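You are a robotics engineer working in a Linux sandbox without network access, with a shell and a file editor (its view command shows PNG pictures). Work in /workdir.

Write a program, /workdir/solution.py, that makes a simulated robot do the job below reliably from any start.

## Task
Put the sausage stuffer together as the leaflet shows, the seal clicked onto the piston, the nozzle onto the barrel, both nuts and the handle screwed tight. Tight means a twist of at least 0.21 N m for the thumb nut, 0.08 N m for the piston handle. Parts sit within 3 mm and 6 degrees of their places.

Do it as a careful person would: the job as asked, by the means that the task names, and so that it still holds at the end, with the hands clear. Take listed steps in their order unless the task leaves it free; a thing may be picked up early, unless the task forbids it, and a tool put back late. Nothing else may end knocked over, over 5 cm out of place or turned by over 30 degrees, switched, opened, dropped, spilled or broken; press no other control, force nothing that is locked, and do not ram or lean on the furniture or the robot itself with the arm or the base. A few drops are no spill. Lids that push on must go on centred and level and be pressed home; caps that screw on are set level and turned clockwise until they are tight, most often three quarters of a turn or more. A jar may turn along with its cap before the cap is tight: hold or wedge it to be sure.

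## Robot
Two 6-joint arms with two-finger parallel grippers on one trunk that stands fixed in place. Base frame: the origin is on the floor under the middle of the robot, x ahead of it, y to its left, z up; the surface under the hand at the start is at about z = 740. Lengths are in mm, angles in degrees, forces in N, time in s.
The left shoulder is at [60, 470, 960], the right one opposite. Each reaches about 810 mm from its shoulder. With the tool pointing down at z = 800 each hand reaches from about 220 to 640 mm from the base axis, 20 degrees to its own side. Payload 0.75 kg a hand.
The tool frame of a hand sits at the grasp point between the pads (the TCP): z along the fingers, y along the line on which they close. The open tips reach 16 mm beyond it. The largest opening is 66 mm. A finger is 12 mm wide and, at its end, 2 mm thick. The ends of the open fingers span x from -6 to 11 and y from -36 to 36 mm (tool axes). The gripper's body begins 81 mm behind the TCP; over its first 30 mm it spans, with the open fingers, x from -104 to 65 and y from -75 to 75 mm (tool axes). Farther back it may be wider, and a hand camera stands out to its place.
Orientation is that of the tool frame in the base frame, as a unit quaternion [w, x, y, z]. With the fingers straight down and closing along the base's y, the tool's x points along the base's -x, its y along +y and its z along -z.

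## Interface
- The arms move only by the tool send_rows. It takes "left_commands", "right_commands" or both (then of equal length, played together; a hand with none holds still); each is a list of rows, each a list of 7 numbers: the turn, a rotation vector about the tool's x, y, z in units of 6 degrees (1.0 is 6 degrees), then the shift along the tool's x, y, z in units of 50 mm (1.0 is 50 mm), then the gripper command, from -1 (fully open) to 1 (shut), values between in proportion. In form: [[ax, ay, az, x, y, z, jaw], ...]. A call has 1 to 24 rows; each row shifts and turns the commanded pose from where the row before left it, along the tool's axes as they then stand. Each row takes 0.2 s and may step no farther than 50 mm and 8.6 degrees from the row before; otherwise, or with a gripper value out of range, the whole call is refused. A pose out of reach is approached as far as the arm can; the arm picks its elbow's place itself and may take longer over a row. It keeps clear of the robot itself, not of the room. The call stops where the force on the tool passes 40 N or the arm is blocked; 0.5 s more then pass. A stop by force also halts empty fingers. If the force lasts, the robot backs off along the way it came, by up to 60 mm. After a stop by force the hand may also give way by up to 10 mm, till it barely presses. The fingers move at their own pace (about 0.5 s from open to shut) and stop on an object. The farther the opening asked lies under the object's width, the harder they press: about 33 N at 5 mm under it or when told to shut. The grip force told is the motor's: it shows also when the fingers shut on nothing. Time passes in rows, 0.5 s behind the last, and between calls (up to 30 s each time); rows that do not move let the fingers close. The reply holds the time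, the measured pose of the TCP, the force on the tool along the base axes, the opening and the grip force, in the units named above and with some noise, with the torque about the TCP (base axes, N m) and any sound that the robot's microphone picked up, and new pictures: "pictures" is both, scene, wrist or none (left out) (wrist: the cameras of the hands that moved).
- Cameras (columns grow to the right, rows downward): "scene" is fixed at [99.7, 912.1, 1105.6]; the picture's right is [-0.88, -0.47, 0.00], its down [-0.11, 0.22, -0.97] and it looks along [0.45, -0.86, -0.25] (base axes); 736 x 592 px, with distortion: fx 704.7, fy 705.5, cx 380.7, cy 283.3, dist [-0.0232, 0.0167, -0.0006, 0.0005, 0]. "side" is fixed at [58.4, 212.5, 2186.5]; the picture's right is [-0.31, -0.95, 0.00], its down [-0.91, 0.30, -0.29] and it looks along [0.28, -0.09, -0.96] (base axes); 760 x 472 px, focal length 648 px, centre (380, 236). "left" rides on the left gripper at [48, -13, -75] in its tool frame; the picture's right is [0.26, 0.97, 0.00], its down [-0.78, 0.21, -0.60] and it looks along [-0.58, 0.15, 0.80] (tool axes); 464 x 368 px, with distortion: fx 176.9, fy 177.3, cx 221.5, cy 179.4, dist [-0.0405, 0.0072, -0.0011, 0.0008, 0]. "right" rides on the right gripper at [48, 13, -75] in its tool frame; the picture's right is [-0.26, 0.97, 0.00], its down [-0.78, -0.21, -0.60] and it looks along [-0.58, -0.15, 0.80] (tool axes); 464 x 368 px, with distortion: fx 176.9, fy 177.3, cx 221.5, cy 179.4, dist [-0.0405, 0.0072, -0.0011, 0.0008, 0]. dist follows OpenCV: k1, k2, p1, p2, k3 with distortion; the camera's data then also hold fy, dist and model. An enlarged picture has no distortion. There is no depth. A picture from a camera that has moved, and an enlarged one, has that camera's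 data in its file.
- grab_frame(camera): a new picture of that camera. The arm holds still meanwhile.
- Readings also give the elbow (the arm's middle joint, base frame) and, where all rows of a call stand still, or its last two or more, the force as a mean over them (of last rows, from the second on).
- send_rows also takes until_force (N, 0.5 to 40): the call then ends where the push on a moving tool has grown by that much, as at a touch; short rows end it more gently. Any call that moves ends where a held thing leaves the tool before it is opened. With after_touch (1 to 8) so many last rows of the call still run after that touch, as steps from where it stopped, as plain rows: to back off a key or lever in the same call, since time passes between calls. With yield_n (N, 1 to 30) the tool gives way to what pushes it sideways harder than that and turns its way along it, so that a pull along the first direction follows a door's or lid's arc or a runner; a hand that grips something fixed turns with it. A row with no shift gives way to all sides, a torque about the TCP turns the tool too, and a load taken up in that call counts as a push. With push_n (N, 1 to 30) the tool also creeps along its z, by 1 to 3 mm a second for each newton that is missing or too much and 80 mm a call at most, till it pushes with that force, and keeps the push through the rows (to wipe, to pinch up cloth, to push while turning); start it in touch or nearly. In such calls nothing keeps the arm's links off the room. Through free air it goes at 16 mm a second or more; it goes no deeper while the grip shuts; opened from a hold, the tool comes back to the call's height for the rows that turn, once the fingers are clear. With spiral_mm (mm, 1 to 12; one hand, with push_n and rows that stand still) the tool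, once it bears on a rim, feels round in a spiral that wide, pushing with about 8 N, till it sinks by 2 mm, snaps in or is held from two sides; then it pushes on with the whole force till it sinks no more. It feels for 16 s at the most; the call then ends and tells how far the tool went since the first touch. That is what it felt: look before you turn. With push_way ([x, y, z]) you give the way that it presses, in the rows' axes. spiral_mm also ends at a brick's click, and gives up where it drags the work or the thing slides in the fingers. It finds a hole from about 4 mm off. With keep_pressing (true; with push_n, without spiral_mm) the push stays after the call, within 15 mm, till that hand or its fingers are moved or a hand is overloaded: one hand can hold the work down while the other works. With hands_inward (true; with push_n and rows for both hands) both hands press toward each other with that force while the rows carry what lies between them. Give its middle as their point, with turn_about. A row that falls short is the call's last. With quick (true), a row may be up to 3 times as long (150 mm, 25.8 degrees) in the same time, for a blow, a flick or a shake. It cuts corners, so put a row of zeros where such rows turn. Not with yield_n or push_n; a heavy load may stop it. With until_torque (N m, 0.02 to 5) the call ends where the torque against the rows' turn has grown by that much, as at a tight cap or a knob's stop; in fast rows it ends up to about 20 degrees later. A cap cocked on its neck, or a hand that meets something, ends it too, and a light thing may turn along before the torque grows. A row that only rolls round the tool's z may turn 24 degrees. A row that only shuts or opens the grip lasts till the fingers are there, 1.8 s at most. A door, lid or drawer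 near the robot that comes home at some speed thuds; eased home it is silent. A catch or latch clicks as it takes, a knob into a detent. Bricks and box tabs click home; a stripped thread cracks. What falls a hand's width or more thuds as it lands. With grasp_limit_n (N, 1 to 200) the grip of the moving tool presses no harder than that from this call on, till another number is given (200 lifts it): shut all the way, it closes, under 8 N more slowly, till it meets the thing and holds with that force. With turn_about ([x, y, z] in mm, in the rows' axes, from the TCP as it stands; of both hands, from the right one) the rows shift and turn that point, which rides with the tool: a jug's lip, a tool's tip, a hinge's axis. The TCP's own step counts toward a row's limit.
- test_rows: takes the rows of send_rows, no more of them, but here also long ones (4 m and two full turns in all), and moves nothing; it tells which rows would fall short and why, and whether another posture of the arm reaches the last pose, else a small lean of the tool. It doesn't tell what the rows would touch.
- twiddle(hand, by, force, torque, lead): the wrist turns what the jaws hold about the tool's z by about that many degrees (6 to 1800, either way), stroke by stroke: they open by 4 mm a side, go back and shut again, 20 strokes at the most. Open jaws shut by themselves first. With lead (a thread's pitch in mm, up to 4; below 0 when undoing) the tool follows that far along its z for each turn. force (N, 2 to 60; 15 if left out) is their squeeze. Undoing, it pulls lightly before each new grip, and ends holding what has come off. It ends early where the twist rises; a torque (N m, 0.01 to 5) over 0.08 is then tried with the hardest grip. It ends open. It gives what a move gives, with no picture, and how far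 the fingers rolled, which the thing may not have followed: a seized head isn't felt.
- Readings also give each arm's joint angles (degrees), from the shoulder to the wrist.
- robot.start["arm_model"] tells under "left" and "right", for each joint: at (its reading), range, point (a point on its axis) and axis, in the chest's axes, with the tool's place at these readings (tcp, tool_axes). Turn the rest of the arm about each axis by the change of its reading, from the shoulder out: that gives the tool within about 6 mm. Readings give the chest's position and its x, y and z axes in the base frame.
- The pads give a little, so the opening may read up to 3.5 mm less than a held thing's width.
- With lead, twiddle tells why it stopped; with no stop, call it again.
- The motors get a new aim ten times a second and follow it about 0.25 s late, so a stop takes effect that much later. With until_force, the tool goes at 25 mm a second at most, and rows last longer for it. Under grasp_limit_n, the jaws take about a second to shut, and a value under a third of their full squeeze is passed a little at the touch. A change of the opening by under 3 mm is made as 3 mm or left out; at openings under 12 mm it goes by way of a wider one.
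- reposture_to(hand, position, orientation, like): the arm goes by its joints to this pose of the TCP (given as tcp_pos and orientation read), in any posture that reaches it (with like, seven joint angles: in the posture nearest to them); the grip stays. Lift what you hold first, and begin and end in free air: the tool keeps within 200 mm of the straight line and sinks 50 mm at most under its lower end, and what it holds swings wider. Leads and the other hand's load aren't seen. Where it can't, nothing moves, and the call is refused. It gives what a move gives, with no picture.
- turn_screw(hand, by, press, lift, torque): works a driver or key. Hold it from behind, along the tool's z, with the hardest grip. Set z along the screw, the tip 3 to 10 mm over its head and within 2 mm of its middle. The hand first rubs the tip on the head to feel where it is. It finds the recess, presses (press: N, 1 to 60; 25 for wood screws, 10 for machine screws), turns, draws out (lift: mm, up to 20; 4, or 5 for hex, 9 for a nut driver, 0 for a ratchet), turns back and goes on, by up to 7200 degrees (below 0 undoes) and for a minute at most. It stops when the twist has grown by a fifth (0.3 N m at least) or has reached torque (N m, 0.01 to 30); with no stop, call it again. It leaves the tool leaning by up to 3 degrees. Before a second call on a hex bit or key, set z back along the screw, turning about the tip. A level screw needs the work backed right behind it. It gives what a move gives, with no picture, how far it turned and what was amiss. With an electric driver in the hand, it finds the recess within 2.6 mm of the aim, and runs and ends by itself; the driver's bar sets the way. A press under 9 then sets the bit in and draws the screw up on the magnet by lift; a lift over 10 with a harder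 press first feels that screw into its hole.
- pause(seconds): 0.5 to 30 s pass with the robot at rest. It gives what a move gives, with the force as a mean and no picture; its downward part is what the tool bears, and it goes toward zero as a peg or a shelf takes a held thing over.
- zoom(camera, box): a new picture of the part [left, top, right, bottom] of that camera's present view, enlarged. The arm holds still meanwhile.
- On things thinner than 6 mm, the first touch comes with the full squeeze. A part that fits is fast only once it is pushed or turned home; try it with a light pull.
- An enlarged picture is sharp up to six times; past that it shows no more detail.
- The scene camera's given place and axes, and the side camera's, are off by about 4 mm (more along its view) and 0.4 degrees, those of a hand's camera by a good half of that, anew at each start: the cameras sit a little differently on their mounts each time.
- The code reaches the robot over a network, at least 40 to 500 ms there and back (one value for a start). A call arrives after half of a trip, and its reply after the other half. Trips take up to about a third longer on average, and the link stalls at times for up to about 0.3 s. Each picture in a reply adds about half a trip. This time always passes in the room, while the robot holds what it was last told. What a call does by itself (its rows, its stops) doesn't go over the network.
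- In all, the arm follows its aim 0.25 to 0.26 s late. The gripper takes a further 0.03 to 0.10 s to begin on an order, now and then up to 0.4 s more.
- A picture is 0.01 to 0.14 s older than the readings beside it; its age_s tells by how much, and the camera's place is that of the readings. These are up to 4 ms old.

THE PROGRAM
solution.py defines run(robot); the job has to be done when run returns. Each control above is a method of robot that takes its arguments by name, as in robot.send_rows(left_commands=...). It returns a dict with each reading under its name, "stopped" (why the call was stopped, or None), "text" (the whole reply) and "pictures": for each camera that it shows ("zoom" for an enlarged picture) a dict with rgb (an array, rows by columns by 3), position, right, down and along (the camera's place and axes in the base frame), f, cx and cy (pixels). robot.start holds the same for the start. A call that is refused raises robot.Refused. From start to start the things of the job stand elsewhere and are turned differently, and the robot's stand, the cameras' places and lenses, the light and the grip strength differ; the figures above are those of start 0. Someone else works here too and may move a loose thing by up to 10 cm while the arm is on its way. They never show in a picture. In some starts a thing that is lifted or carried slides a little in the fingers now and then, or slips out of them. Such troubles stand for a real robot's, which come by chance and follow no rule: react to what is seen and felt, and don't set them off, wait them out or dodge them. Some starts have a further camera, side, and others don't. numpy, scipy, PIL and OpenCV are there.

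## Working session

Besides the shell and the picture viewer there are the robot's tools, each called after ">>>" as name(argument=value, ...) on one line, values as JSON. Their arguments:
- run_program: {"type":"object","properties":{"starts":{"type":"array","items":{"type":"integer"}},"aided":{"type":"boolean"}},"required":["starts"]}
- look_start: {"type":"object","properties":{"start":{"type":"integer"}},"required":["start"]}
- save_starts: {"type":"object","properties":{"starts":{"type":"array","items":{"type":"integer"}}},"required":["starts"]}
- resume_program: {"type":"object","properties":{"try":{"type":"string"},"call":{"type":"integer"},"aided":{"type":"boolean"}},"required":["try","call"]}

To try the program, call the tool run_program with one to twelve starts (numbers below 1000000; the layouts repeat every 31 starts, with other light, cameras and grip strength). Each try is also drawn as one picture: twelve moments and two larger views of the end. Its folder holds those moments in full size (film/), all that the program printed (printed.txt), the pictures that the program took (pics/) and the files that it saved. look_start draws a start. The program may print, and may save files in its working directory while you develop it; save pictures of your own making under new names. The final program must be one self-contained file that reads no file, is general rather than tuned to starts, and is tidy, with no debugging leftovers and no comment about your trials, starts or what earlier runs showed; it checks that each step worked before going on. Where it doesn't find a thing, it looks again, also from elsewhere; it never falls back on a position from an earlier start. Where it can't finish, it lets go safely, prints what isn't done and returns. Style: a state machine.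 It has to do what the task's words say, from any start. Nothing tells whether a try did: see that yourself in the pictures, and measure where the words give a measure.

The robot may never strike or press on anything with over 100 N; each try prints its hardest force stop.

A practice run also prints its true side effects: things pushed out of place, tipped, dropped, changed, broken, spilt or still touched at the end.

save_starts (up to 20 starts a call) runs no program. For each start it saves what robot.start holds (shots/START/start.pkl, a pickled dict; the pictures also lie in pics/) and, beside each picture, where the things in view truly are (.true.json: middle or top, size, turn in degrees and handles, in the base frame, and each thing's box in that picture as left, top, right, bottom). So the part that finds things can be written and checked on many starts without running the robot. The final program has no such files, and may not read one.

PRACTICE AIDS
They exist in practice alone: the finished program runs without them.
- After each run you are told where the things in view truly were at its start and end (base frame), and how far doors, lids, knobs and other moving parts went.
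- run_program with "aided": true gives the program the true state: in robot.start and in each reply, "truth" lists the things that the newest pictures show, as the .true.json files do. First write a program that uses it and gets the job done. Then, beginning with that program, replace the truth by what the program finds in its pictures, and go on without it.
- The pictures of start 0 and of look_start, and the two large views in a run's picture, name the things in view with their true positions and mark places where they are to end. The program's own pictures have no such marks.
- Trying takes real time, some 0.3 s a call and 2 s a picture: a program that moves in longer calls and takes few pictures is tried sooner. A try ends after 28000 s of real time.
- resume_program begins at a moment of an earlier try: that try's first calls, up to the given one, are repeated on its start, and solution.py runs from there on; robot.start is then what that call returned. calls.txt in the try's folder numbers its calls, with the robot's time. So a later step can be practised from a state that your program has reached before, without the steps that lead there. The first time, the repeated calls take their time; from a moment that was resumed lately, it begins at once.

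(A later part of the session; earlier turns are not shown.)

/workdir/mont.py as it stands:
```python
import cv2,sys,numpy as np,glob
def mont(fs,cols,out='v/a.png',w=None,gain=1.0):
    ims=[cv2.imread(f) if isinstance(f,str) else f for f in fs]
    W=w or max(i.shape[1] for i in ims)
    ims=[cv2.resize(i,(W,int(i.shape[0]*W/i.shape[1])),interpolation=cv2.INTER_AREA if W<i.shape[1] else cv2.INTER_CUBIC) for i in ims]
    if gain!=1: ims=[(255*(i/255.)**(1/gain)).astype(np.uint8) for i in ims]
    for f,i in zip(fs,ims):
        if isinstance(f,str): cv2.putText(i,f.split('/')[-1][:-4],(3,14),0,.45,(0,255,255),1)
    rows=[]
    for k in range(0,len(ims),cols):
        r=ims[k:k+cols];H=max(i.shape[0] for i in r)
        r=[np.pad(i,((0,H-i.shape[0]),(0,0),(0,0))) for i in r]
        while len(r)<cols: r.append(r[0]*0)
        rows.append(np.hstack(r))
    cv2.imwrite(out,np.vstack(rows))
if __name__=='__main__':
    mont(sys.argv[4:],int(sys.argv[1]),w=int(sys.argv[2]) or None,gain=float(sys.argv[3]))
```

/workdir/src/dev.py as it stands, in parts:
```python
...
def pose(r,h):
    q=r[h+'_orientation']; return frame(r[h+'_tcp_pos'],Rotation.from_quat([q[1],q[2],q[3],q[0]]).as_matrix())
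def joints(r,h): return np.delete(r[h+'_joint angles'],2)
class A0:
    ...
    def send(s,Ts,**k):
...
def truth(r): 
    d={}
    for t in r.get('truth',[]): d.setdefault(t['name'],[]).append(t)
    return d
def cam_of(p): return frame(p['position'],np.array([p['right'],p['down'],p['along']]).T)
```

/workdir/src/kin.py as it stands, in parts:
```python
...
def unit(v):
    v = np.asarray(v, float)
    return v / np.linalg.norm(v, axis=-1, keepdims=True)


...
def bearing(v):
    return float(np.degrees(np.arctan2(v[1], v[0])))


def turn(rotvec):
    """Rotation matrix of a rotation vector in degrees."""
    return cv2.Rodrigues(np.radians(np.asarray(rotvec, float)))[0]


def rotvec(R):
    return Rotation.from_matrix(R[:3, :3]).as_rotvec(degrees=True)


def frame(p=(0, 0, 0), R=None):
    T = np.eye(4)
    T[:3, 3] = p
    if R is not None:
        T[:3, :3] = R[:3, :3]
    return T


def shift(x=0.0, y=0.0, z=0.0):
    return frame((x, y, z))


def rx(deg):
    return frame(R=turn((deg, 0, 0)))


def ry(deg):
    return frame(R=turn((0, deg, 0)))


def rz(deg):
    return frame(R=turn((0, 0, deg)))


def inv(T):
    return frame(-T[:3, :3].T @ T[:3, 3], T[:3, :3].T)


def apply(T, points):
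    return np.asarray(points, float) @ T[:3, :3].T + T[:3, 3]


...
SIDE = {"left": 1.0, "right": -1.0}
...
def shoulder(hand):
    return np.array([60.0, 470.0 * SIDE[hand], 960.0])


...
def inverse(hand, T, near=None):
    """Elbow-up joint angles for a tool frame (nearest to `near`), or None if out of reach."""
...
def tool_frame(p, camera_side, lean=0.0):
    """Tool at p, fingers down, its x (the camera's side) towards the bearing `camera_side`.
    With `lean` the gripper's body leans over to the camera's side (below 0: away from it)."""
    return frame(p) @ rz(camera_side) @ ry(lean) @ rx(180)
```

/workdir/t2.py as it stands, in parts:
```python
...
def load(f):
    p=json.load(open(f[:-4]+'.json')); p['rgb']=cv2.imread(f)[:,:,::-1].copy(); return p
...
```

View /workdir/v/g.png

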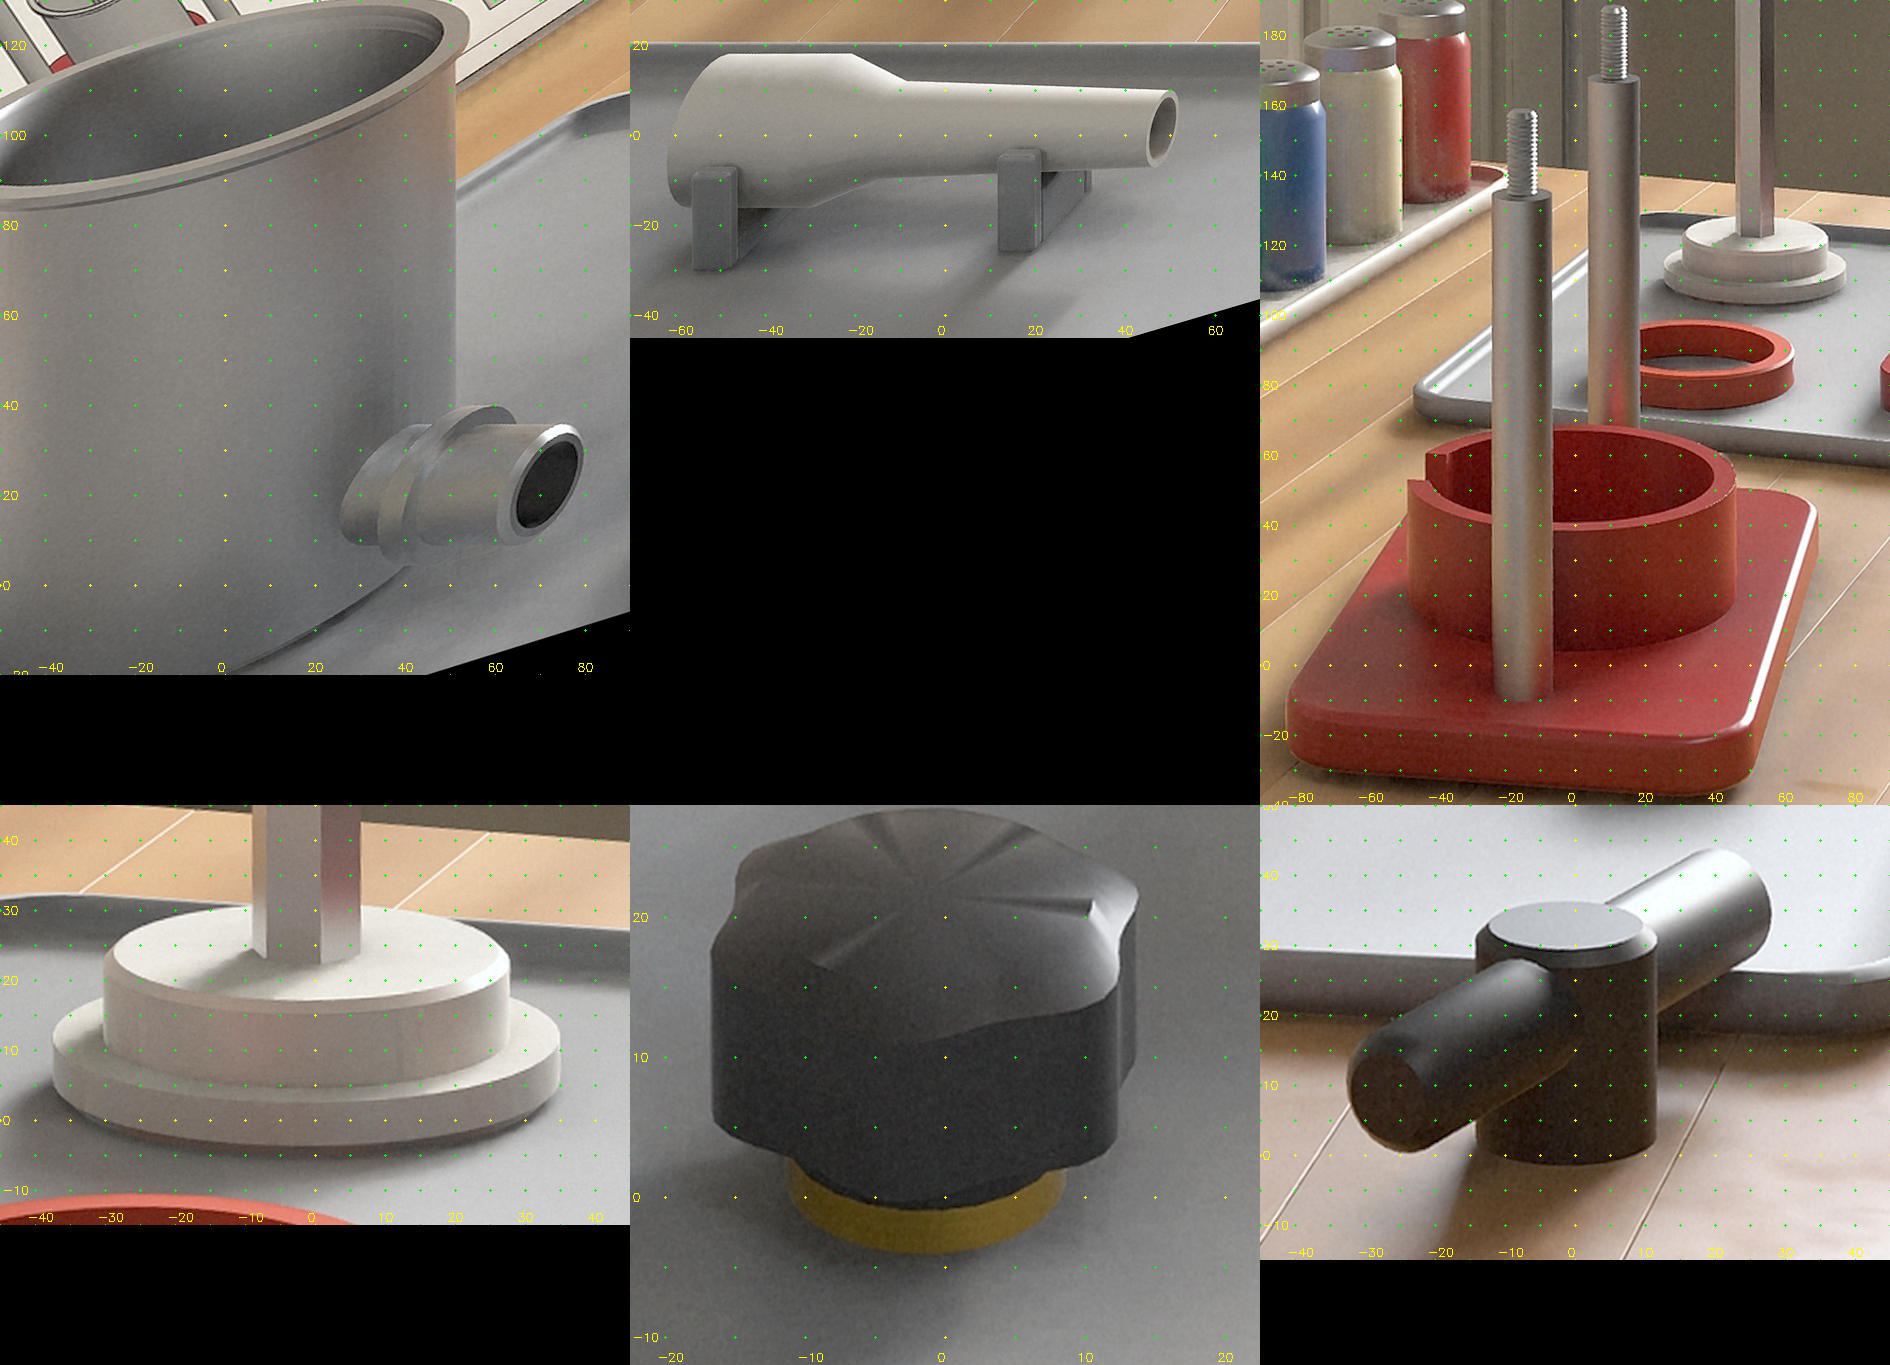

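```bash
cd /workdir && cat > src/shapes.py <<'E'
from kin import *

# ------------------------------------------------------------------ shapes

RED, BLACK, WHITE, STEEL, HIDDEN = range(5)


def revolve(profile, n=48, T=np.eye(4)):
    """Rings of a body of revolution about z; the profile (r, z) runs up its outside."""
    a = np.linspace(0, 2 * np.pi, n, endpoint=False)
    return np.array([apply(T, np.c_[r * np.cos(a), r * np.sin(a), np.full(n, z)]) for r, z in profile])


def extrude(levels, T=np.eye(4)):
    """Rings of a capped solid from (outline, z) pairs, lowest first; outlines run anticlockwise."""
    rings = [np.c_[np.asarray(o, float), np.full(len(o), z)] for o, z in levels]
    caps = [np.tile(r.mean(0), (len(r), 1)) for r in (rings[0], rings[-1])]
    return apply(T, np.array([caps[0], *rings, caps[1]]))


def oblong(hx, hy, r, n=7):
    points = []
    for k, (sx, sy) in enumerate(((1, 1), (-1, 1), (-1, -1), (1, -1))):
        a = np.radians(90 * k + np.linspace(0, 90, n))
        points += list(np.c_[sx * (hx - r) + r * np.cos(a), sy * (hy - r) + r * np.sin(a)])
    return np.array(points)


def rectangle(x0, x1, y0, y1):
    return [(x1, y0), (x1, y1), (x0, y1), (x0, y0)]


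def block(x0, x1, y0, y1, z0, z1, T=np.eye(4)):
    return extrude([(rectangle(x0, x1, y0, y1), z) for z in (z0, z1)], T)


class Mesh:
    """A solid made of lofted rings, with the edges that can show in a picture."""

    def __init__(self, *lofts):
        triangles, edges, colours, surface = [], [], [], []
        for rings, colour in lofts:
            a, d = rings[:-1], rings[1:]
            b, c = np.roll(a, -1, 1), np.roll(d, -1, 1)
            normal = np.cross(c - a, d - b)
            normal /= np.linalg.norm(normal, axis=-1, keepdims=True) + 1e-12
            for corners in ((a, b, c), (a, c, d)):
                triangles.append(np.stack(corners, 2).reshape(-1, 3, 3))
                colours.append(np.full(len(triangles[-1]), colour))
            closed = np.allclose(rings[0], rings[-1])
            rim = np.stack([a, b, normal, np.roll(normal, 1, 0)], 2)[0 if closed else 1:]
            seam = np.stack([a, d, normal, np.roll(normal, 1, 1)], 2)
            if colour != HIDDEN:
                for group in (rim, seam):
                    edges.append(group.reshape(-1, 4, 3))
                    surface.append(np.full(len(edges[-1]), colour))
        triangles, colours = np.concatenate(triangles), np.concatenate(colours)
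        normal = np.cross(triangles[:, 1] - triangles[:, 0], triangles[:, 2] - triangles[:, 0])
        keep = np.linalg.norm(normal, axis=1) > 1e-6
        self.triangles, self.normals, self.colours = triangles[keep], normal[keep], colours[keep]
        edges = np.concatenate(edges) if edges else np.zeros((0, 4, 3))
        surface = np.concatenate(surface) if surface else np.zeros(0, int)
        bend = np.einsum("ij,ij->i", edges[:, 2], edges[:, 3])
        keep = ((np.linalg.norm(edges[:, 1] - edges[:, 0], axis=1) > 1e-6) & (bend < 0.99999)
                & (np.linalg.norm(edges[:, 2:], axis=2).min(1) > 0.5))
        self.edges, self.edge_colours, self.sharp = edges[keep], surface[keep], bend[keep] < 0.8
        corners = self.triangles.reshape(-1, 3)
        self.low, self.high = corners.min(0), corners.max(0)
        self.middle = (self.low + self.high) / 2
        self.radius = float(np.linalg.norm(corners - self.middle, axis=1).max())

    def outline(self, eye, spacing):
        """Points on the creases and contours seen from `eye`, `spacing` (an angle) apart:
        their places, tangents, outward directions, colours and whether they are contours."""
        a, b, n1, n2 = self.edges.transpose(1, 0, 2)
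        view = eye - (a + b) / 2
        front1, front2 = np.einsum("ij,ij->i", n1, view) > 0, np.einsum("ij,ij->i", n2, view) > 0
        contour = front1 != front2
        shown = np.flatnonzero(contour | (self.sharp & front1))
        view = view[shown]
        span = np.linalg.norm(np.cross((b - a)[shown], view), axis=1) / np.einsum("ij,ij->i", view, view)
        span = np.minimum(span, 2.0)
        end = np.cumsum(span)
        at = np.arange(spacing / 2, end[-1] if len(end) else 0, spacing)
        k = np.searchsorted(end, at)
        i = shown[k]
        points = b[i] + (a[i] - b[i]) * ((end[k] - at) / span[k])[:, None]
        return points, unit(b[i] - a[i]), unit(n1[i] + n2[i] + 1e-9), self.edge_colours[i], contour[i]

    def hides(self, eye, points):
        """Which of the points lie behind this solid for the eye."""
        rays = points - eye
        along = np.clip((rays @ (self.middle - eye)) / np.einsum("ij,ij->i", rays, rays), 0, 1)
        near = np.flatnonzero(np.linalg.norm(eye + along[:, None] * rays - self.middle, axis=1) < self.radius)
        hidden = np.zeros(len(points), bool)
        corners = self.triangles - eye
        corners = corners[np.einsum("ij,ij->i", self.normals, corners[:, 0]) < -1e-6]
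        if len(near) and len(corners):
            M = np.linalg.inv(corners.transpose(0, 2, 1)).astype(np.float32)
            r = rays[near].T.astype(np.float32)
            u, v, w = M[:, 0] @ r, M[:, 1] @ r, M[:, 2] @ r
            hidden[near] = ((np.minimum(np.minimum(u, v), w) >= 0) & (u + v + w > 1)).any(0)
        return hidden
E
cat > src/parts0.py <<'E'
from shapes import *
P0=dict(
 base=dict(hx=100,hy=62.5,cr=14,pz=14,fil=1.5,ro=46.5,ri=41.2,cz=48,slot=12.5,px=73,pr=8,ph=148,sr=3.9,sh=172),
 barrel=dict(r=40.5,rr=42.5,h=110,lip=2.5,ri=38,floor=3,oz=20,nr=11.5,c0=48,c1=53,cr=14,sr=11,tip=73.5,br=8),
 nozzle=dict(r0=15,l0=30,r1=10,l1=42,r2=8,l=100,b0=11.3,b2=6.6),
 piston=dict(r=36,f0=2,f1=8,hr=29,hz=20,ch=1.3,hex=8,hl=175,sr=3.9,l=184),
 seal=dict(ro=36.5,ri=29.3,h=12,ch=.8),
 bridge=dict(hx=93,hy=17,h=14,cr=16.9,mr=9,er=4.8,px=73),
 nut=dict(br=9.8,bz=3,k0=7,k1=18,top=20,r=15,lobe=1,),
 handle=dict(r=13,h=30,ch=1.5,br=8.5,bz=21,l=50,bc=2),
 tray=dict(hx=140,hy=160,cr=20,h=10,w=5,fl=4),
)
def base(hx,hy,cr,pz,fil,ro,ri,cz,slot,px,pr,ph,sr,sh):
    # x: out of the slot, y: along the posts
    sw=[]
    for s in np.linspace(0,1,45):
        ring=[]
        for r,z in ((ri,pz),(ri,cz),(ro,cz),(ro,pz)):
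            a0=np.arcsin(slot/r); a=a0+s*(2*np.pi-2*a0); ring.append((r*np.cos(a),r*np.sin(a),z))
        sw.append(ring)
    sw=np.array(sw); sw=np.array([np.tile(sw[0].mean(0),(4,1)),*sw,np.tile(sw[-1].mean(0),(4,1))])
    post=[(0,pz),(pr,pz),(pr,ph),(sr,ph),(sr,sh-1),(sr-1,sh),(0,sh)]
    return Mesh((extrude([(oblong(hy,hx,cr),0),(oblong(hy,hx,cr),pz-fil),(oblong(hy-fil,hx-fil,cr-fil),pz)]),RED),(sw,RED),*[(revolve(post,24,shift(y=s*px)),STEEL) for s in (1,-1)])
def barrel(r,rr,h,lip,ri,floor,oz,nr,c0,c1,cr,sr,tip,br):
    return Mesh((revolve([(0,0),(r,0),(r,h-lip),(rr,h-lip),(rr,h),(ri,h),(ri,floor),(0,floor)]),STEEL),
      (revolve([(nr,r-1),(nr,c0),(cr,c0),(cr,c1),(sr,c1),(sr,tip-1.2),(sr-1.2,tip),(br,tip),(br,r),(0,r)],24,shift(z=oz)@ry(90)),STEEL))
def nozzle(r0,l0,r1,l1,r2,l,b0,b2):
    return Mesh((revolve([(b0,0),(r0,0),(r0,l0),(r1,l1),(r2,l),(b2,l),(b2,l1),(b0,l0),(b0,0)],32,ry(90)),WHITE))
def piston(r,f0,f1,hr,hz,ch,hex,hl,sr,l):
    return Mesh((revolve([(0,0),(r-f0,0),(r,f0),(r,f1),(hr,f1),(hr,hz-ch),(hr-ch,hz),(0,hz)]),WHITE),
      (revolve([(0,hz),(hex,hz),(hex,hl-1),(hex-1,hl),(0,hl)],6),STEEL),(revolve([(sr,hl),(sr,l-1),(sr-1,l),(0,l)],16),STEEL))
def seal(ro,ri,h,ch):
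    return Mesh((revolve([(ri,0),(ro-ch,0),(ro,ch),(ro,h-ch),(ro-ch,h),(ri,h),(ri,0)]),RED))
def bridge(hx,hy,h,cr,mr,er,px):
    return Mesh((extrude([(oblong(hy,hx,cr),0),(oblong(hy,hx,cr),h)]),RED),*[(revolve([(r+.01,h),(r,h),(r,h-1)],24,shift(y=y)),STEEL) for r,y in((mr,0),(er,px),(er,-px))])
def nut(br,bz,k0,k1,top,r,lobe):
    a=np.linspace(0,2*np.pi,48,endpoint=False); o=(r+lobe*np.cos(6*a))[:,None]*np.c_[np.cos(a),np.sin(a)]
    return Mesh((revolve([(0,0),(br,0),(br,k0)],24),STEEL),(extrude([(o,k0),(o,k1),(o*.5,top-.3)]),BLACK))
def handle(r,h,ch,br,bz,l,bc):
    return Mesh((revolve([(0,0),(r,0),(r,h-ch),(r-ch,h),(0,h)],32),BLACK),(revolve([(0,-l),(br-bc,-l),(br,bc-l),(br,l-bc),(br-bc,l),(0,l)],24,shift(z=bz)@ry(90)),BLACK))
def tray(hx,hy,cr,h,w,fl):
    return Mesh((extrude([(oblong(hy,hx,cr),0),(oblong(hy,hx,cr),h)]),STEEL))
NAME={'stuffer base':'base','stuffer barrel':'barrel','sausage nozzle':'nozzle','stuffer piston':'piston','piston seal':'seal','guide bridge':'bridge','thumb nut':'nut','piston handle':'handle','parts tray':'tray'}
def true_pose(t):
    n=NAME.get(t['name']); c=t['centre']; z=t['foot_top_z'][0]; y=t['yaw']
    if n in('base','bridge','tray'): return frame((c[0],c[1],z))@rz(y-90)
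    if n=='barrel': return frame((c[0],c[1],z))@rz(y-90)@shift(-16.5)
    if n=='nozzle': return frame(c)@rz(y-90)@shift(-50)
    return frame((c[0],c[1],z))@rz(y)
E
cat > src/see.py <<'E'
from shapes import *

# ------------------------------------------------------------ edge fitting


def twist(d):
    """Frame of a small shift (mm) and turn (degrees)."""
    return frame(d[:3], turn(d[3:]))


def untwist(T):
    return np.r_[T[:3, 3], rotvec(T)]


class Picture:
    """An undistorted picture with its lens."""

    def __init__(self, data):
        self.f, self.centre = float(data["f"]), np.array([data["cx"], data["cy"]], float) + PIXEL_ORIGIN
        self.rgb = np.asarray(data["rgb"])[:, :, :3]
        self.size = np.array(self.rgb.shape[1::-1])
        self.stated = frame(data["position"], Rotation.from_matrix(
            np.array([data["right"], data["down"], data["along"]], float).T).as_matrix())
        self.tones = cv2.GaussianBlur(np.sqrt(self.rgb.astype(np.float32) + 8), (0, 0), 0.7)

    def pixel(self, points):
        return self.centre + self.f * points[..., :2] / np.maximum(points[..., 2:], 1e-3)

    def ray(self, pixels):
        xy = (np.asarray(pixels, float) - self.centre) / self.f
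        return np.concatenate([xy, np.ones_like(xy[..., :1])], -1)

    def sample(self, image, uv):
        uv = uv.astype(np.float32)
        return cv2.remap(image, uv[..., 0], uv[..., 1], cv2.INTER_LINEAR, borderMode=cv2.BORDER_REPLICATE)


PIXEL_ORIGIN = 0.0


class Outline:
    """The visible edge points of a group of meshes in one picture."""

    def __init__(self, picture, group, T, screens, spacing=4.0):
        self.picture = picture
        found = []
        for mesh, local in group:
            points, tangents, outward, colours, contour = mesh.outline(inv(T @ local)[:3, 3], spacing / picture.f)
            R = local[:3, :3].T
            found.append((apply(local, points), tangents @ R, outward @ R, colours, contour))
        points, tangents, outward, colours, contour = (np.concatenate(c) for c in zip(*found))
        lifted = apply(T, points + 0.5 * outward)
        uv = picture.pixel(lifted)
        keep = (lifted[:, 2] > 15) & (uv > 3).all(1) & (uv < picture.size - 4).all(1)
        for mesh, at in [(m, T @ local) for m, local in group] + list(screens):
            back = inv(at)
            keep[keep] = ~mesh.hides(back[:3, 3], apply(back, lifted[keep]))
        self.points, self.tangents, self.outward = points[keep], tangents[keep], outward[keep]
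        self.colours, self.contour = colours[keep], contour[keep]

    def project(self, T):
        """Pixels, outward normals, and the shift along them for a twist of the group."""
        X = apply(T, self.points)
        f, uv = self.picture.f, self.picture.pixel(X)
        xy, depth = X[:, :2] / X[:, 2:], X[:, 2:]
        along, out = (v[:, :2] - xy * v[:, 2:] for v in (self.tangents @ T[:3, :3].T, self.outward @ T[:3, :3].T))
        normals = unit(along[:, ::-1] * [1, -1] + 1e-12)
        normals *= np.where(np.einsum("ij,ij->i", normals, out) < 0, -1, 1)[:, None]
        g = (np.c_[normals, -np.einsum("ij,ij->i", normals, xy)] * f / depth) @ T[:3, :3]
        return uv, normals, np.c_[g, np.radians(np.cross(self.points, g))]

    def contrast(self, uv, normals, reach):
        """How strong an edge of the right kind lies at each offset along the normals."""
        offsets = np.arange(-reach - 0.5, reach + 0.6, 0.5)
        line = uv[:, None] + offsets[:, None] * normals[:, None]
        side = normals[:, None, ::-1] * [1.2, -1.2]
        tones = sum(self.picture.sample(self.picture.tones, line + k * side) for k in (-1, 0, 1)) / 3
        slope = tones[:, 2:] - tones[:, :-2]
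        strength = np.sqrt((slope ** 2).mean(2))
        light, redness = slope.mean(2), slope[..., 0] - slope[..., 1]
        for colour, fits in ((RED, redness < 0), (BLACK, light > 0), (WHITE, light < 0)):
            mine = (self.contour & (self.colours == colour))[:, None]
            strength = np.where(mine & ~fits, 0.3 * strength, strength)
        return offsets[1:-1], strength

    def match(self, T, sigma):
        """For each point the offset of the likeliest edge, its weight, and the Jacobian."""
        uv, normals, J = self.project(T)
        offsets, strength = self.contrast(uv, normals, np.ceil(2.5 * sigma + 1))
        mid, before, after = strength[:, 1:-1], strength[:, :-2], strength[:, 2:]
        clear = np.clip(mid - EDGE_NOISE, 0, None)
        score = clear / (clear + 0.25) * np.exp(-0.5 * (offsets[1:-1] / (sigma + 0.5)) ** 2)
        k = np.argmax(score * ((mid >= before) & (mid > after)), 1)
        i = np.arange(len(k))
        m, b, a, c = mid[i, k], before[i, k], after[i, k], clear[i, k]
        offset = offsets[k + 1] + 0.25 * np.clip((a - b) / np.maximum(2 * m - a - b, 1e-6), -1, 1)
        return offset, (c / (c + 0.12)) * ((m >= b) & (m > a)), J


EDGE_NOISE = 0.05


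def refine(pictures, group, T0, covariance, screens=(), start=None, sigmas=(4, 2.5, 1.5, 1, 0.7, 0.5, 0.5)):
    """Fit the pose (camera frame) of a group of meshes to the edges in pictures of one camera.
    Returns the pose, the edges' information matrix and gradient, the share matched and the count."""
    prior = np.linalg.inv(covariance)
    T = T0 if start is None else start
    H, g, share, count = np.zeros((6, 6)), np.zeros(6), 0.0, 0
    for step, sigma in enumerate(sigmas):
        if step % 3 == 0:
            outlines = [o for o in (Outline(p, group, T, screens) for p in pictures) if len(o.points)]
        if not outlines:
            break
        offset, weight, J = (np.concatenate(c) for c in zip(*(o.match(T, sigma) for o in outlines)))
        known, d = untwist(inv(T0) @ T), np.zeros(6)
        for _ in range(4):
            r = offset - J @ d
            w = weight / (1 + (r / (1.2 * sigma)) ** 2) ** 2 / (2.5 * sigma) ** 2
            H, g = J.T @ (w[:, None] * J), J.T @ (w * offset)
            d = np.linalg.solve(H + prior, g - prior @ known)
        T, g = T @ twist(d), g - H @ d
        share, count = float(np.mean(weight * (np.abs(offset - J @ d) < 1.0))), len(offset)
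    return T, H, g, share, count
E
cat >> src/dev.py <<'E'
import json
def loadpic(f):
    p=json.load(open(f[:-4]+'.json')); p['rgb']=cv2.imread(f)[:,:,::-1].copy(); return p
def overlay(pic,items,screens=(),s=2,gain=.75):
    from see import Outline
    im=cv2.resize((255*(pic.rgb[:,:,::-1]/255.)**gain).astype(np.uint8),None,fx=s,fy=s,interpolation=cv2.INTER_CUBIC)
    for group,T in items:
        o=Outline(pic,group,T,screens,spacing=5)
        if not len(o.points): continue
        uv,n,J=o.project(T); off,w,_=o.match(T,.7)
        for p,a,b in zip(uv,off,w):
            cv2.circle(im,tuple(int(x) for x in ((p+.5)*s-.5)*16),14,(0,255,0) if abs(a)<1 and b>.3 else (255,128,0),-1,cv2.LINE_AA,4)
    return im
E
cat > t3.py <<'E'
import sys; sys.path.insert(0,'src')
from dev import *; from see import *; import parts0; from parts0 import *
from mont import mont
tr={}
for t in json.load(open('shots/0/pics/000_scene.true.json'))['things']: tr.setdefault(NAME.get(t['name']),[]).append(t)
ims=[]
for i,n,k in [(1,'barrel',0),(2,'nozzle',0),(3,'base',0),(4,'piston',0),(4,'bridge',0),(8,'seal',0),(6,'nut',0),(5,'handle',0),(7,'base',0)]:
    p=Picture(loadpic('runs/004_start0/pics/%03d_zoom.png'%i)); m=getattr(parts0,n)(**P0[n]); g=[(m,np.eye(4))]
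    T0=inv(p.stated)@true_pose(tr[n][k]); t=time.time()
    T,H,gr,sh,c=refine([p],g,T0,np.diag([4,4,4,.4,.4,1.])**2,sigmas=(15,10,6,4,2.5,1.5,1,.7,.5))
    print(n,np.round(untwist(inv(T0)@T),1),round(sh,2),c,round(time.time()-t,2))
    ims.append(overlay(p,[(g,T)],s=1))
mont(ims,3,w=640,out='v/g.png')
E
python3 t3.py
```

```text
barrel [-7.3  4.5 -1.5  0.5  0.3  1.2] 0.62 903 0.09
nozzle [-1.6 -0.5  1.6 -0.   0.1 -0.2] 0.43 398 0.03
base [ 2.  -4.5  5.1 -0.4 -0.1 -0.7] 0.64 1122 0.07
piston [-2.2  0.9  4.7  0.  -0.3 -0.3] 0.58 665 0.04
bridge [-1.   2.   3.3  0.2  0.  -0.5] 0.72 213 0.02
seal [-1.5  2.5  2.1  0.   0.4  0.1] 0.23 908 0.06
nut [ 2.1  0.3  0.5 -0.1 -0.2 -0.3] 0.22 305 0.02
handle [ 0.5 -1.2  2.1  0.2 -0.3  0.3] 0.47 311 0.02
base [ 0.9  1.2  1.1 -0.1 -0.  -0.6] 0.42 638 0.04
```

View /workdir/v/g.png

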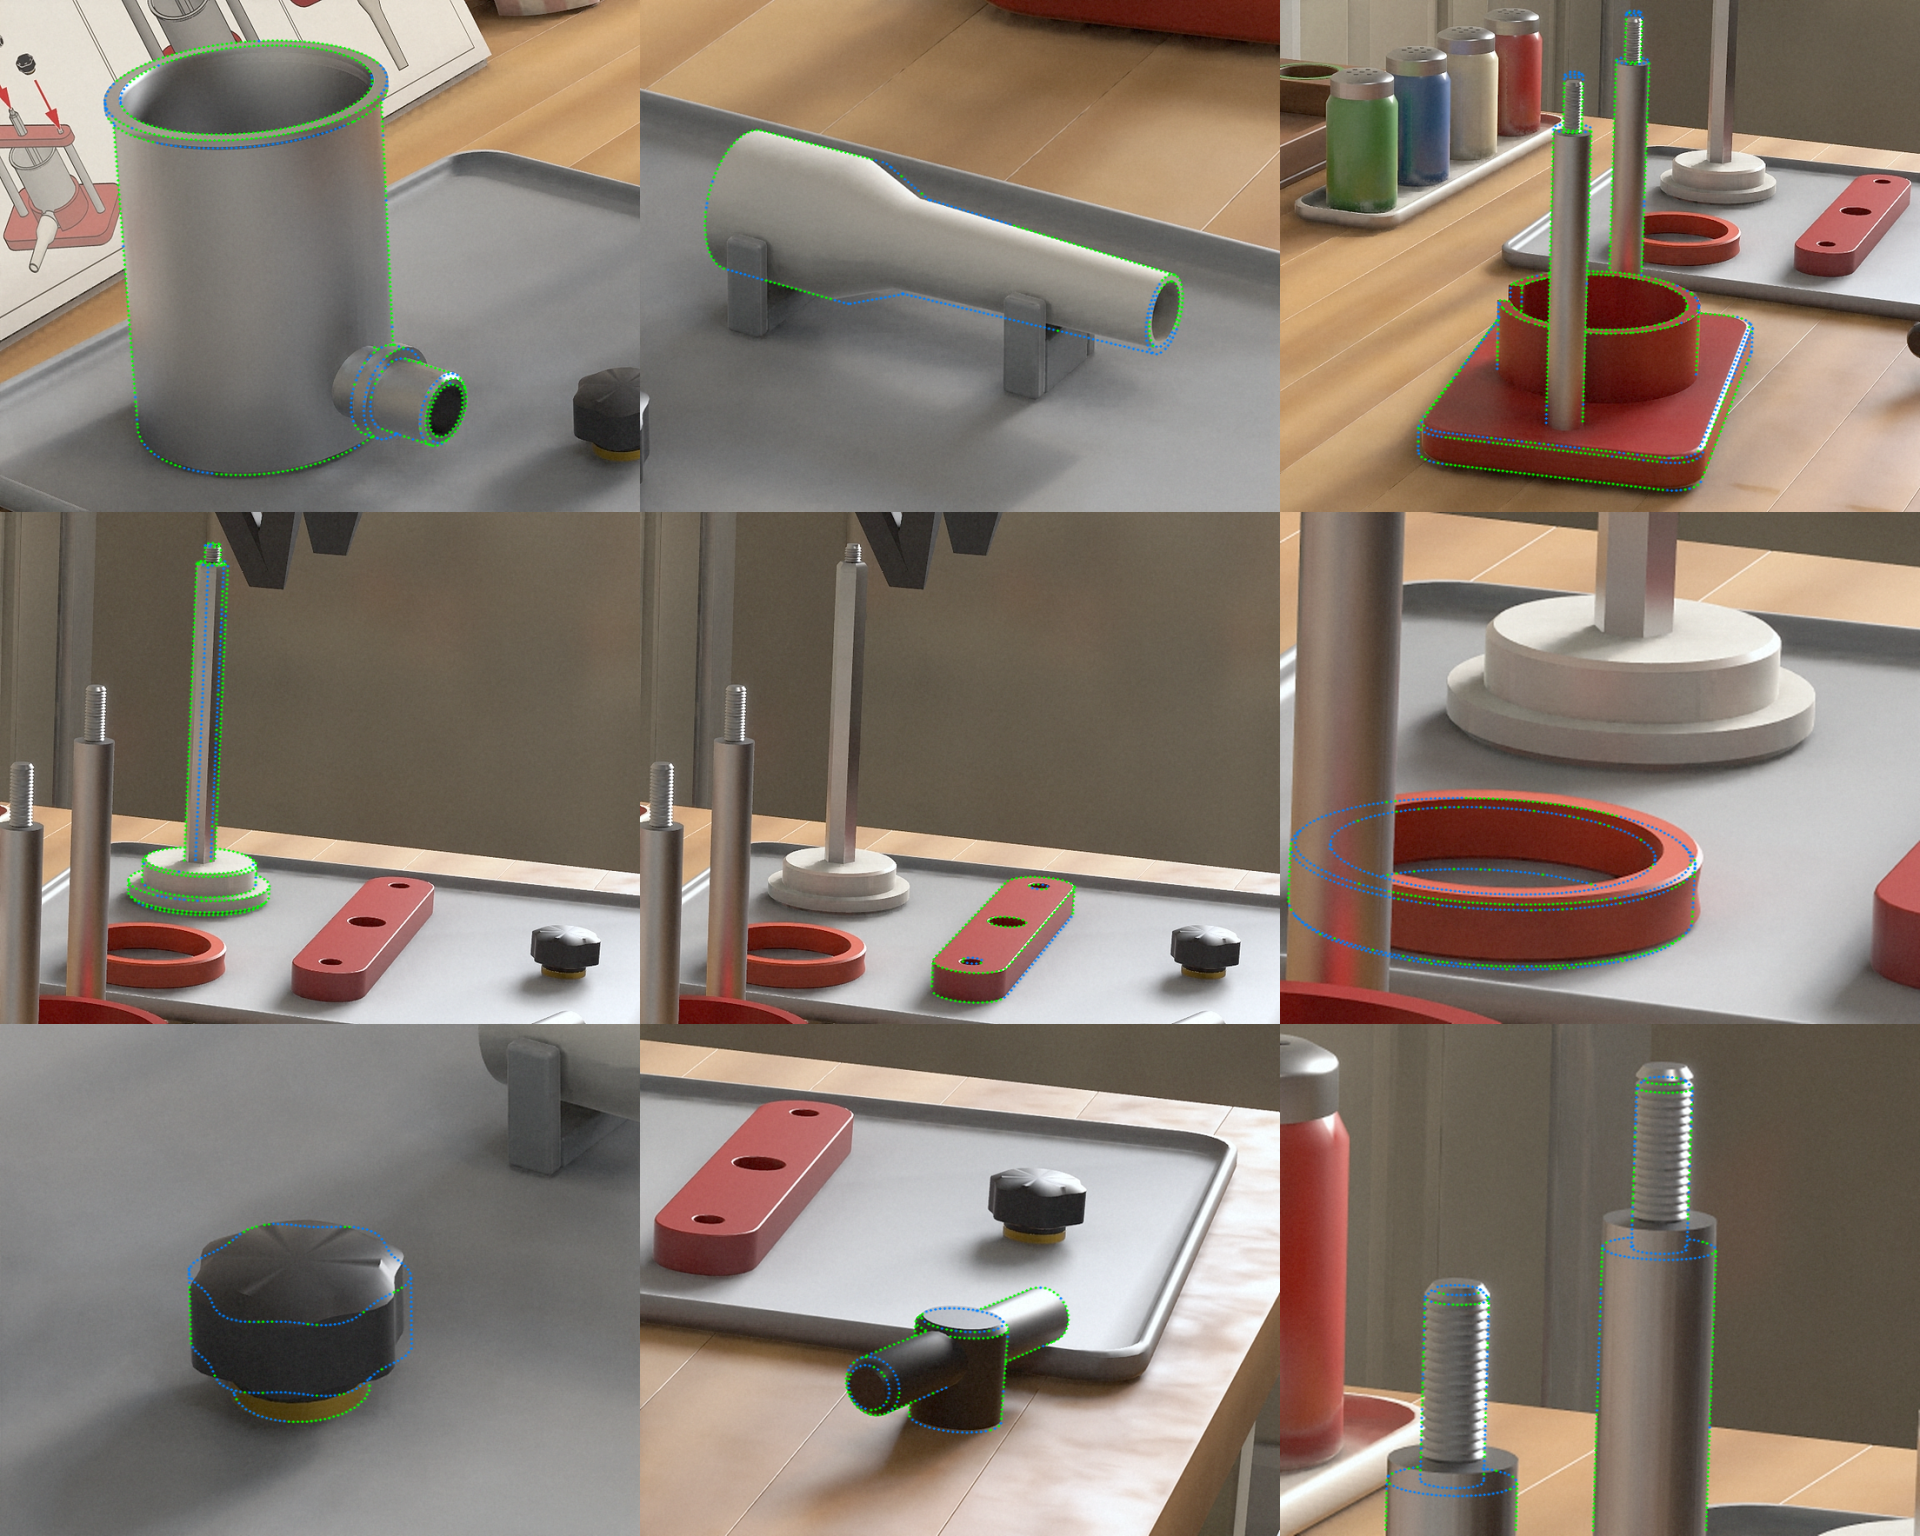

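```bash
cd /workdir && cat > solution.py <<'E'
import sys; sys.path.insert(0,'/workdir/src')
from dev import *
from parts0 import *
def run(robot):
    tr=truth(robot.start); geo=[]; cal=[]; rng=np.random.default_rng(1)
    arms={h:A0(robot,h) for h in SIDE}
    def quat(T): return list(np.roll(Rotation.from_matrix(T[:3,:3]).as_quat(),1))
    def repo(h,T):
        a=arms[h]; t=time.time()
        a.last=robot.reposture_to(hand=h,position=list(T[:3,3]),orientation=quat(T),like=list(np.insert(inverse(h,T),2,0))); a.cmd=T
        a.log.append((T,a.last,time.time()-t))
    park={h:tool_frame((250,620*SIDE[h],1080),180) for h in SIDE}
    try:
        for h in SIDE: repo(h,park[h])
        for cam in ('scene','side'):
            p=robot.start['pictures'].get(cam)
            if p is None: continue
            for name,ts in tr.items():
                if name not in NAME or name=='parts tray': continue
                t=ts[0]; c=apply(inv(cam_of(p)),t['centre']); u=p['cx']+p['f']*c[0]/c[2]; v=p['cy']+p['f']*c[1]/c[2]
                H,W=p['rgb'].shape[:2]; hh=max(p['f']*np.linalg.norm(t['size'])*.45/c[2],H/12); ww=hh*W/H
                if not(10<u<W-10 and 10<v<H-10): continue
                u=np.clip(u,ww,W-ww); v=np.clip(v,hh,H-hh)
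                geo.append((cam,t,robot.zoom(camera=cam,box=[int(u-ww),int(v-hh),int(u+ww),int(v+hh)])['pictures']['zoom']))
        B=np.array(tr['stuffer base'][0]['centre'])-[0,0,40]
        for h in SIDE:
            a=arms[h]; M=inv(pose(robot.start,h))@cam_of(robot.start['pictures'][h]); n=0
            while n<16:
                T=tool_frame([*(B[:2]+rng.uniform(-220,220,2)),rng.uniform(960,1040)],bearing(shoulder(h)-B)+rng.uniform(-130,130),rng.uniform(-45,60))@rx(rng.uniform(-30,30))
                q=inverse(h,T)
                if q is None or q[2]<25 or q[2]>150 or not 20<q[4]<115 or abs(q[5])>150 or abs(q[3])>100 or T[0,3]<250 or apply(T,(-115,0,-100))[2]<965 or apply(T,(-115,0,-100))[0]>540 or T[0,3]>520: continue
                c=apply(inv(T@M),B)
                if not(c[2]>150 and abs(c[0]/c[2])<.45 and -.65<c[1]/c[2]<-.3 and c[2]<330): continue
                try: repo(h,T)
                except robot.Refused as e: print(e); continue
                a.send([T]); n+=1
                cal.append((h,a.last,robot.zoom(camera=h,box=[50,0,400,278])['pictures']['zoom']))
            repo(h,park[h])
        if abs(B[0]-425)<2:
            h='left'; a=arms[h]; T=tool_frame((380,250,900),150,35); repo(h,frame((0,0,80))@T); a.line(T,still=2)
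            for nm,D in [('zero',np.eye(4)),('tiny',rx(.001)),('tr',shift(y=1)),('rot',rz(.3)),('rot',rx(.3))]:
                print(nm,[tuple(joints(a.send([a.cmd@D]*2),h)[3:5].tolist()) for i in range(7)])
    finally:
        pickle.dump((robot.start,geo,cal,{h:a.log for h,a in arms.items()}),open('data.pkl','wb'))
E
```

```text
(no output)
```

>>> run_program(starts=[17,24,25], aided=true)

```text
start 17: the program ran to its end; ended at 146 s after 153 calls; force stops 0; side effects: none; picture: runs/009_start17/film.png
truly, at the start (base frame, mm): stuffer base middle [425.0, 28.0, 826.0], turned 62.0 degrees; stuffer barrel middle [437.0, 392.0, 799.0], turned -92.0 degrees; stuffer piston middle [399.0, -386.0, 836.0], turned -83.0 degrees; guide bridge middle [323.0, -317.0, 751.0], turned -84.0 degrees; sausage nozzle middle [311.0, 261.0, 764.0], turned -92.0 degrees; piston seal middle [416.0, -247.0, 750.0], turned -84.0 degrees; thumb nut middle [227.0, 338.0, 754.0], turned -106.0 degrees; thumb nut middle [251.0, -350.0, 754.0], turned -133.0 degrees; piston handle middle [236.0, -219.0, 759.0], turned -105.0 degrees; parts tray middle [338.0, -316.0, 745.0], turned -84.0 degrees; oregano shaker middle [595.0, -251.0, 786.0], turned -90.0 degrees; fennel shaker middle [595.0, -327.0, 786.0], turned -90.0 degrees; checked napkin middle [661.0, -49.0, 764.0], its own corners [[566.0, -63.0, 741.0], [617.0, 35.0, 740.0], [700.0, 21.0, 741.0], [688.0, -179.0, 743.0]], 24% lying open; parmesan shaker middle [595.0, -403.0, 786.0], turned -90.0 degrees; parts tray middle [595.0, -365.0, 745.0], turned -90.0 degrees; parts tray middle [372.0, 334.0, 752.0], turned -92.0 degrees
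truly, at the end (base frame, mm): stuffer base middle [425.0, 28.0, 826.0], turned 62.0 degrees; stuffer barrel middle [437.0, 392.0, 799.0], turned -92.0 degrees; stuffer piston middle [399.0, -386.0, 836.0], turned -83.0 degrees; guide bridge middle [323.0, -317.0, 751.0], turned -84.0 degrees; sausage nozzle middle [311.0, 261.0, 764.0], turned -92.0 degrees; piston seal middle [416.0, -247.0, 750.0], turned -84.0 degrees; thumb nut middle [227.0, 338.0, 754.0], turned -106.0 degrees; thumb nut middle [251.0, -350.0, 754.0], turned -133.0 degrees; piston handle middle [236.0, -219.0, 759.0], turned -105.0 degrees; parts tray middle [372.0, 334.0, 752.0], turned -92.0 degrees; leaflet middle [686.0, 283.0, 873.0], turned -84.0 degrees; checked napkin middle [661.0, -49.0, 764.0], its own corners [[566.0, -63.0, 741.0], [617.0, 35.0, 740.0], [700.0, 21.0, 741.0], [688.0, -179.0, 743.0]], 24% lying open
zero [(-14.7, 14.7), (-14.8, 14.7), (-14.8, 14.7), (-14.8, 14.7), (-14.8, 14.7), (-14.8, 14.7), (-14.8, 14.7)]
tiny [(-14.8, 14.7), (-14.8, 14.6), (-14.8, 14.6), (-14.8, 14.6), (-14.8, 14.6), (-14.8, 14.6), (-14.8, 14.6)]
tr [(-14.2, 14.6), (-13.8, 14.4), (-13.2, 14.4), (-12.6, 14.4), (-12.2, 14.4), (-11.9, 14.3), (-11.5, 14.3)]
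rot [(-11.5, 14.3), (-12.2, 14.3), (-11.7, 14.3), (-11.6, 14.3), (-12.1, 14.3), (-12.0, 14.3), (-11.5, 14.4)]
rot [(-10.1, 14.4), (-8.3, 14.4), (-8.3, 14.4), (-4.8, 13.7), (-4.6, 13.9), (-1.5, 13.8), (0.0, 13.8)]

start 24: the program ran to its end; ended at 118 s after 116 calls; force stops 0; side effects: none; picture: runs/009_start24/film.png
truly, at the start (base frame, mm): stuffer base middle [362.0, 10.0, 826.0], turned -52.0 degrees; stuffer barrel middle [433.0, 417.0, 799.0], turned -92.0 degrees; stuffer piston middle [427.0, -395.0, 836.0], turned -88.0 degrees; guide bridge middle [325.0, -338.0, 751.0], turned -88.0 degrees; sausage nozzle middle [307.0, 287.0, 764.0], turned -92.0 degrees; piston seal middle [423.0, -275.0, 750.0], turned -88.0 degrees; thumb nut middle [315.0, 447.0, 754.0], turned 81.0 degrees; thumb nut middle [410.0, -148.0, 750.0], turned 138.0 degrees; piston handle middle [227.0, -392.0, 759.0], turned -105.0 degrees; parts tray middle [368.0, 359.0, 752.0], turned -92.0 degrees; parts tray middle [340.0, -338.0, 745.0], turned -88.0 degrees; oregano shaker middle [595.0, -251.0, 786.0], turned -90.0 degrees
truly, at the end (base frame, mm): stuffer base middle [362.0, 10.0, 826.0], turned -52.0 degrees; stuffer barrel middle [433.0, 417.0, 799.0], turned -92.0 degrees; stuffer piston middle [427.0, -395.0, 836.0], turned -88.0 degrees; guide bridge middle [325.0, -338.0, 751.0], turned -88.0 degrees; sausage nozzle middle [307.0, 287.0, 764.0], turned -92.0 degrees; piston seal middle [423.0, -275.0, 750.0], turned -88.0 degrees; thumb nut middle [315.0, 447.0, 754.0], turned 81.0 degrees; thumb nut middle [410.0, -148.0, 750.0], turned 138.0 degrees; piston handle middle [227.0, -392.0, 759.0], turned -105.0 degrees; parts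 tray middle [368.0, 359.0, 752.0], turned -92.0 degrees; parts tray middle [340.0, -338.0, 745.0], turned -88.0 degrees

start 25: the program ran to its end; ended at 132 s after 116 calls; force stops 0; side effects: none; picture: runs/009_start25/film.png
truly, at the start (base frame, mm): stuffer base middle [364.0, -71.0, 826.0], turned -173.0 degrees; stuffer barrel middle [417.0, 270.0, 799.0], turned -87.0 degrees; stuffer piston middle [428.0, -506.0, 836.0], turned -116.0 degrees; guide bridge middle [330.0, -412.0, 751.0], turned -90.0 degrees; sausage nozzle middle [302.0, 130.0, 764.0], turned -87.0 degrees; piston seal middle [409.0, -374.0, 750.0], turned 62.0 degrees; thumb nut middle [310.0, 325.0, 754.0], turned 68.0 degrees; thumb nut middle [301.0, -261.0, 751.0], turned 48.0 degrees; piston handle middle [283.0, -478.0, 759.0], turned -86.0 degrees; parts tray middle [356.0, 208.0, 752.0], turned -87.0 degrees; parts tray middle [345.0, -412.0, 745.0], turned -90.0 degrees; oregano shaker middle [595.0, -351.0, 786.0], turned -90.0 degrees; fennel shaker middle [595.0, -427.0, 786.0], turned -90.0 degrees; parmesan shaker middle [595.0, -503.0, 786.0], turned -90.0 degrees; parts tray middle [595.0, -465.0, 745.0], turned -90.0 degrees; checked napkin middle [661.0, -149.0, 764.0], its own corners [[566.0, -163.0, 741.0], [617.0, -66.0, 740.0], [700.0, -79.0, 741.0], [688.0, -280.0, 743.0]], 24% lying open
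truly, at the end (base frame, mm): stuffer base middle [364.0, -71.0, 826.0], turned -173.0 degrees; stuffer barrel middle [417.0, 270.0, 799.0], turned -87.0 degrees; stuffer piston middle [428.0, -506.0, 836.0], turned -116.0 degrees; guide bridge middle [330.0, -412.0, 751.0], turned -90.0 degrees; sausage nozzle middle [302.0, 130.0, 764.0], turned -87.0 degrees; piston seal middle [409.0, -374.0, 750.0], turned 62.0 degrees; thumb nut middle [310.0, 325.0, 754.0], turned 68.0 degrees; thumb nut middle [301.0, -261.0, 751.0], turned 48.0 degrees; piston handle middle [283.0, -478.0, 759.0], turned -86.0 degrees; parts tray middle [345.0, -412.0, 745.0], turned -90.0 degrees
```

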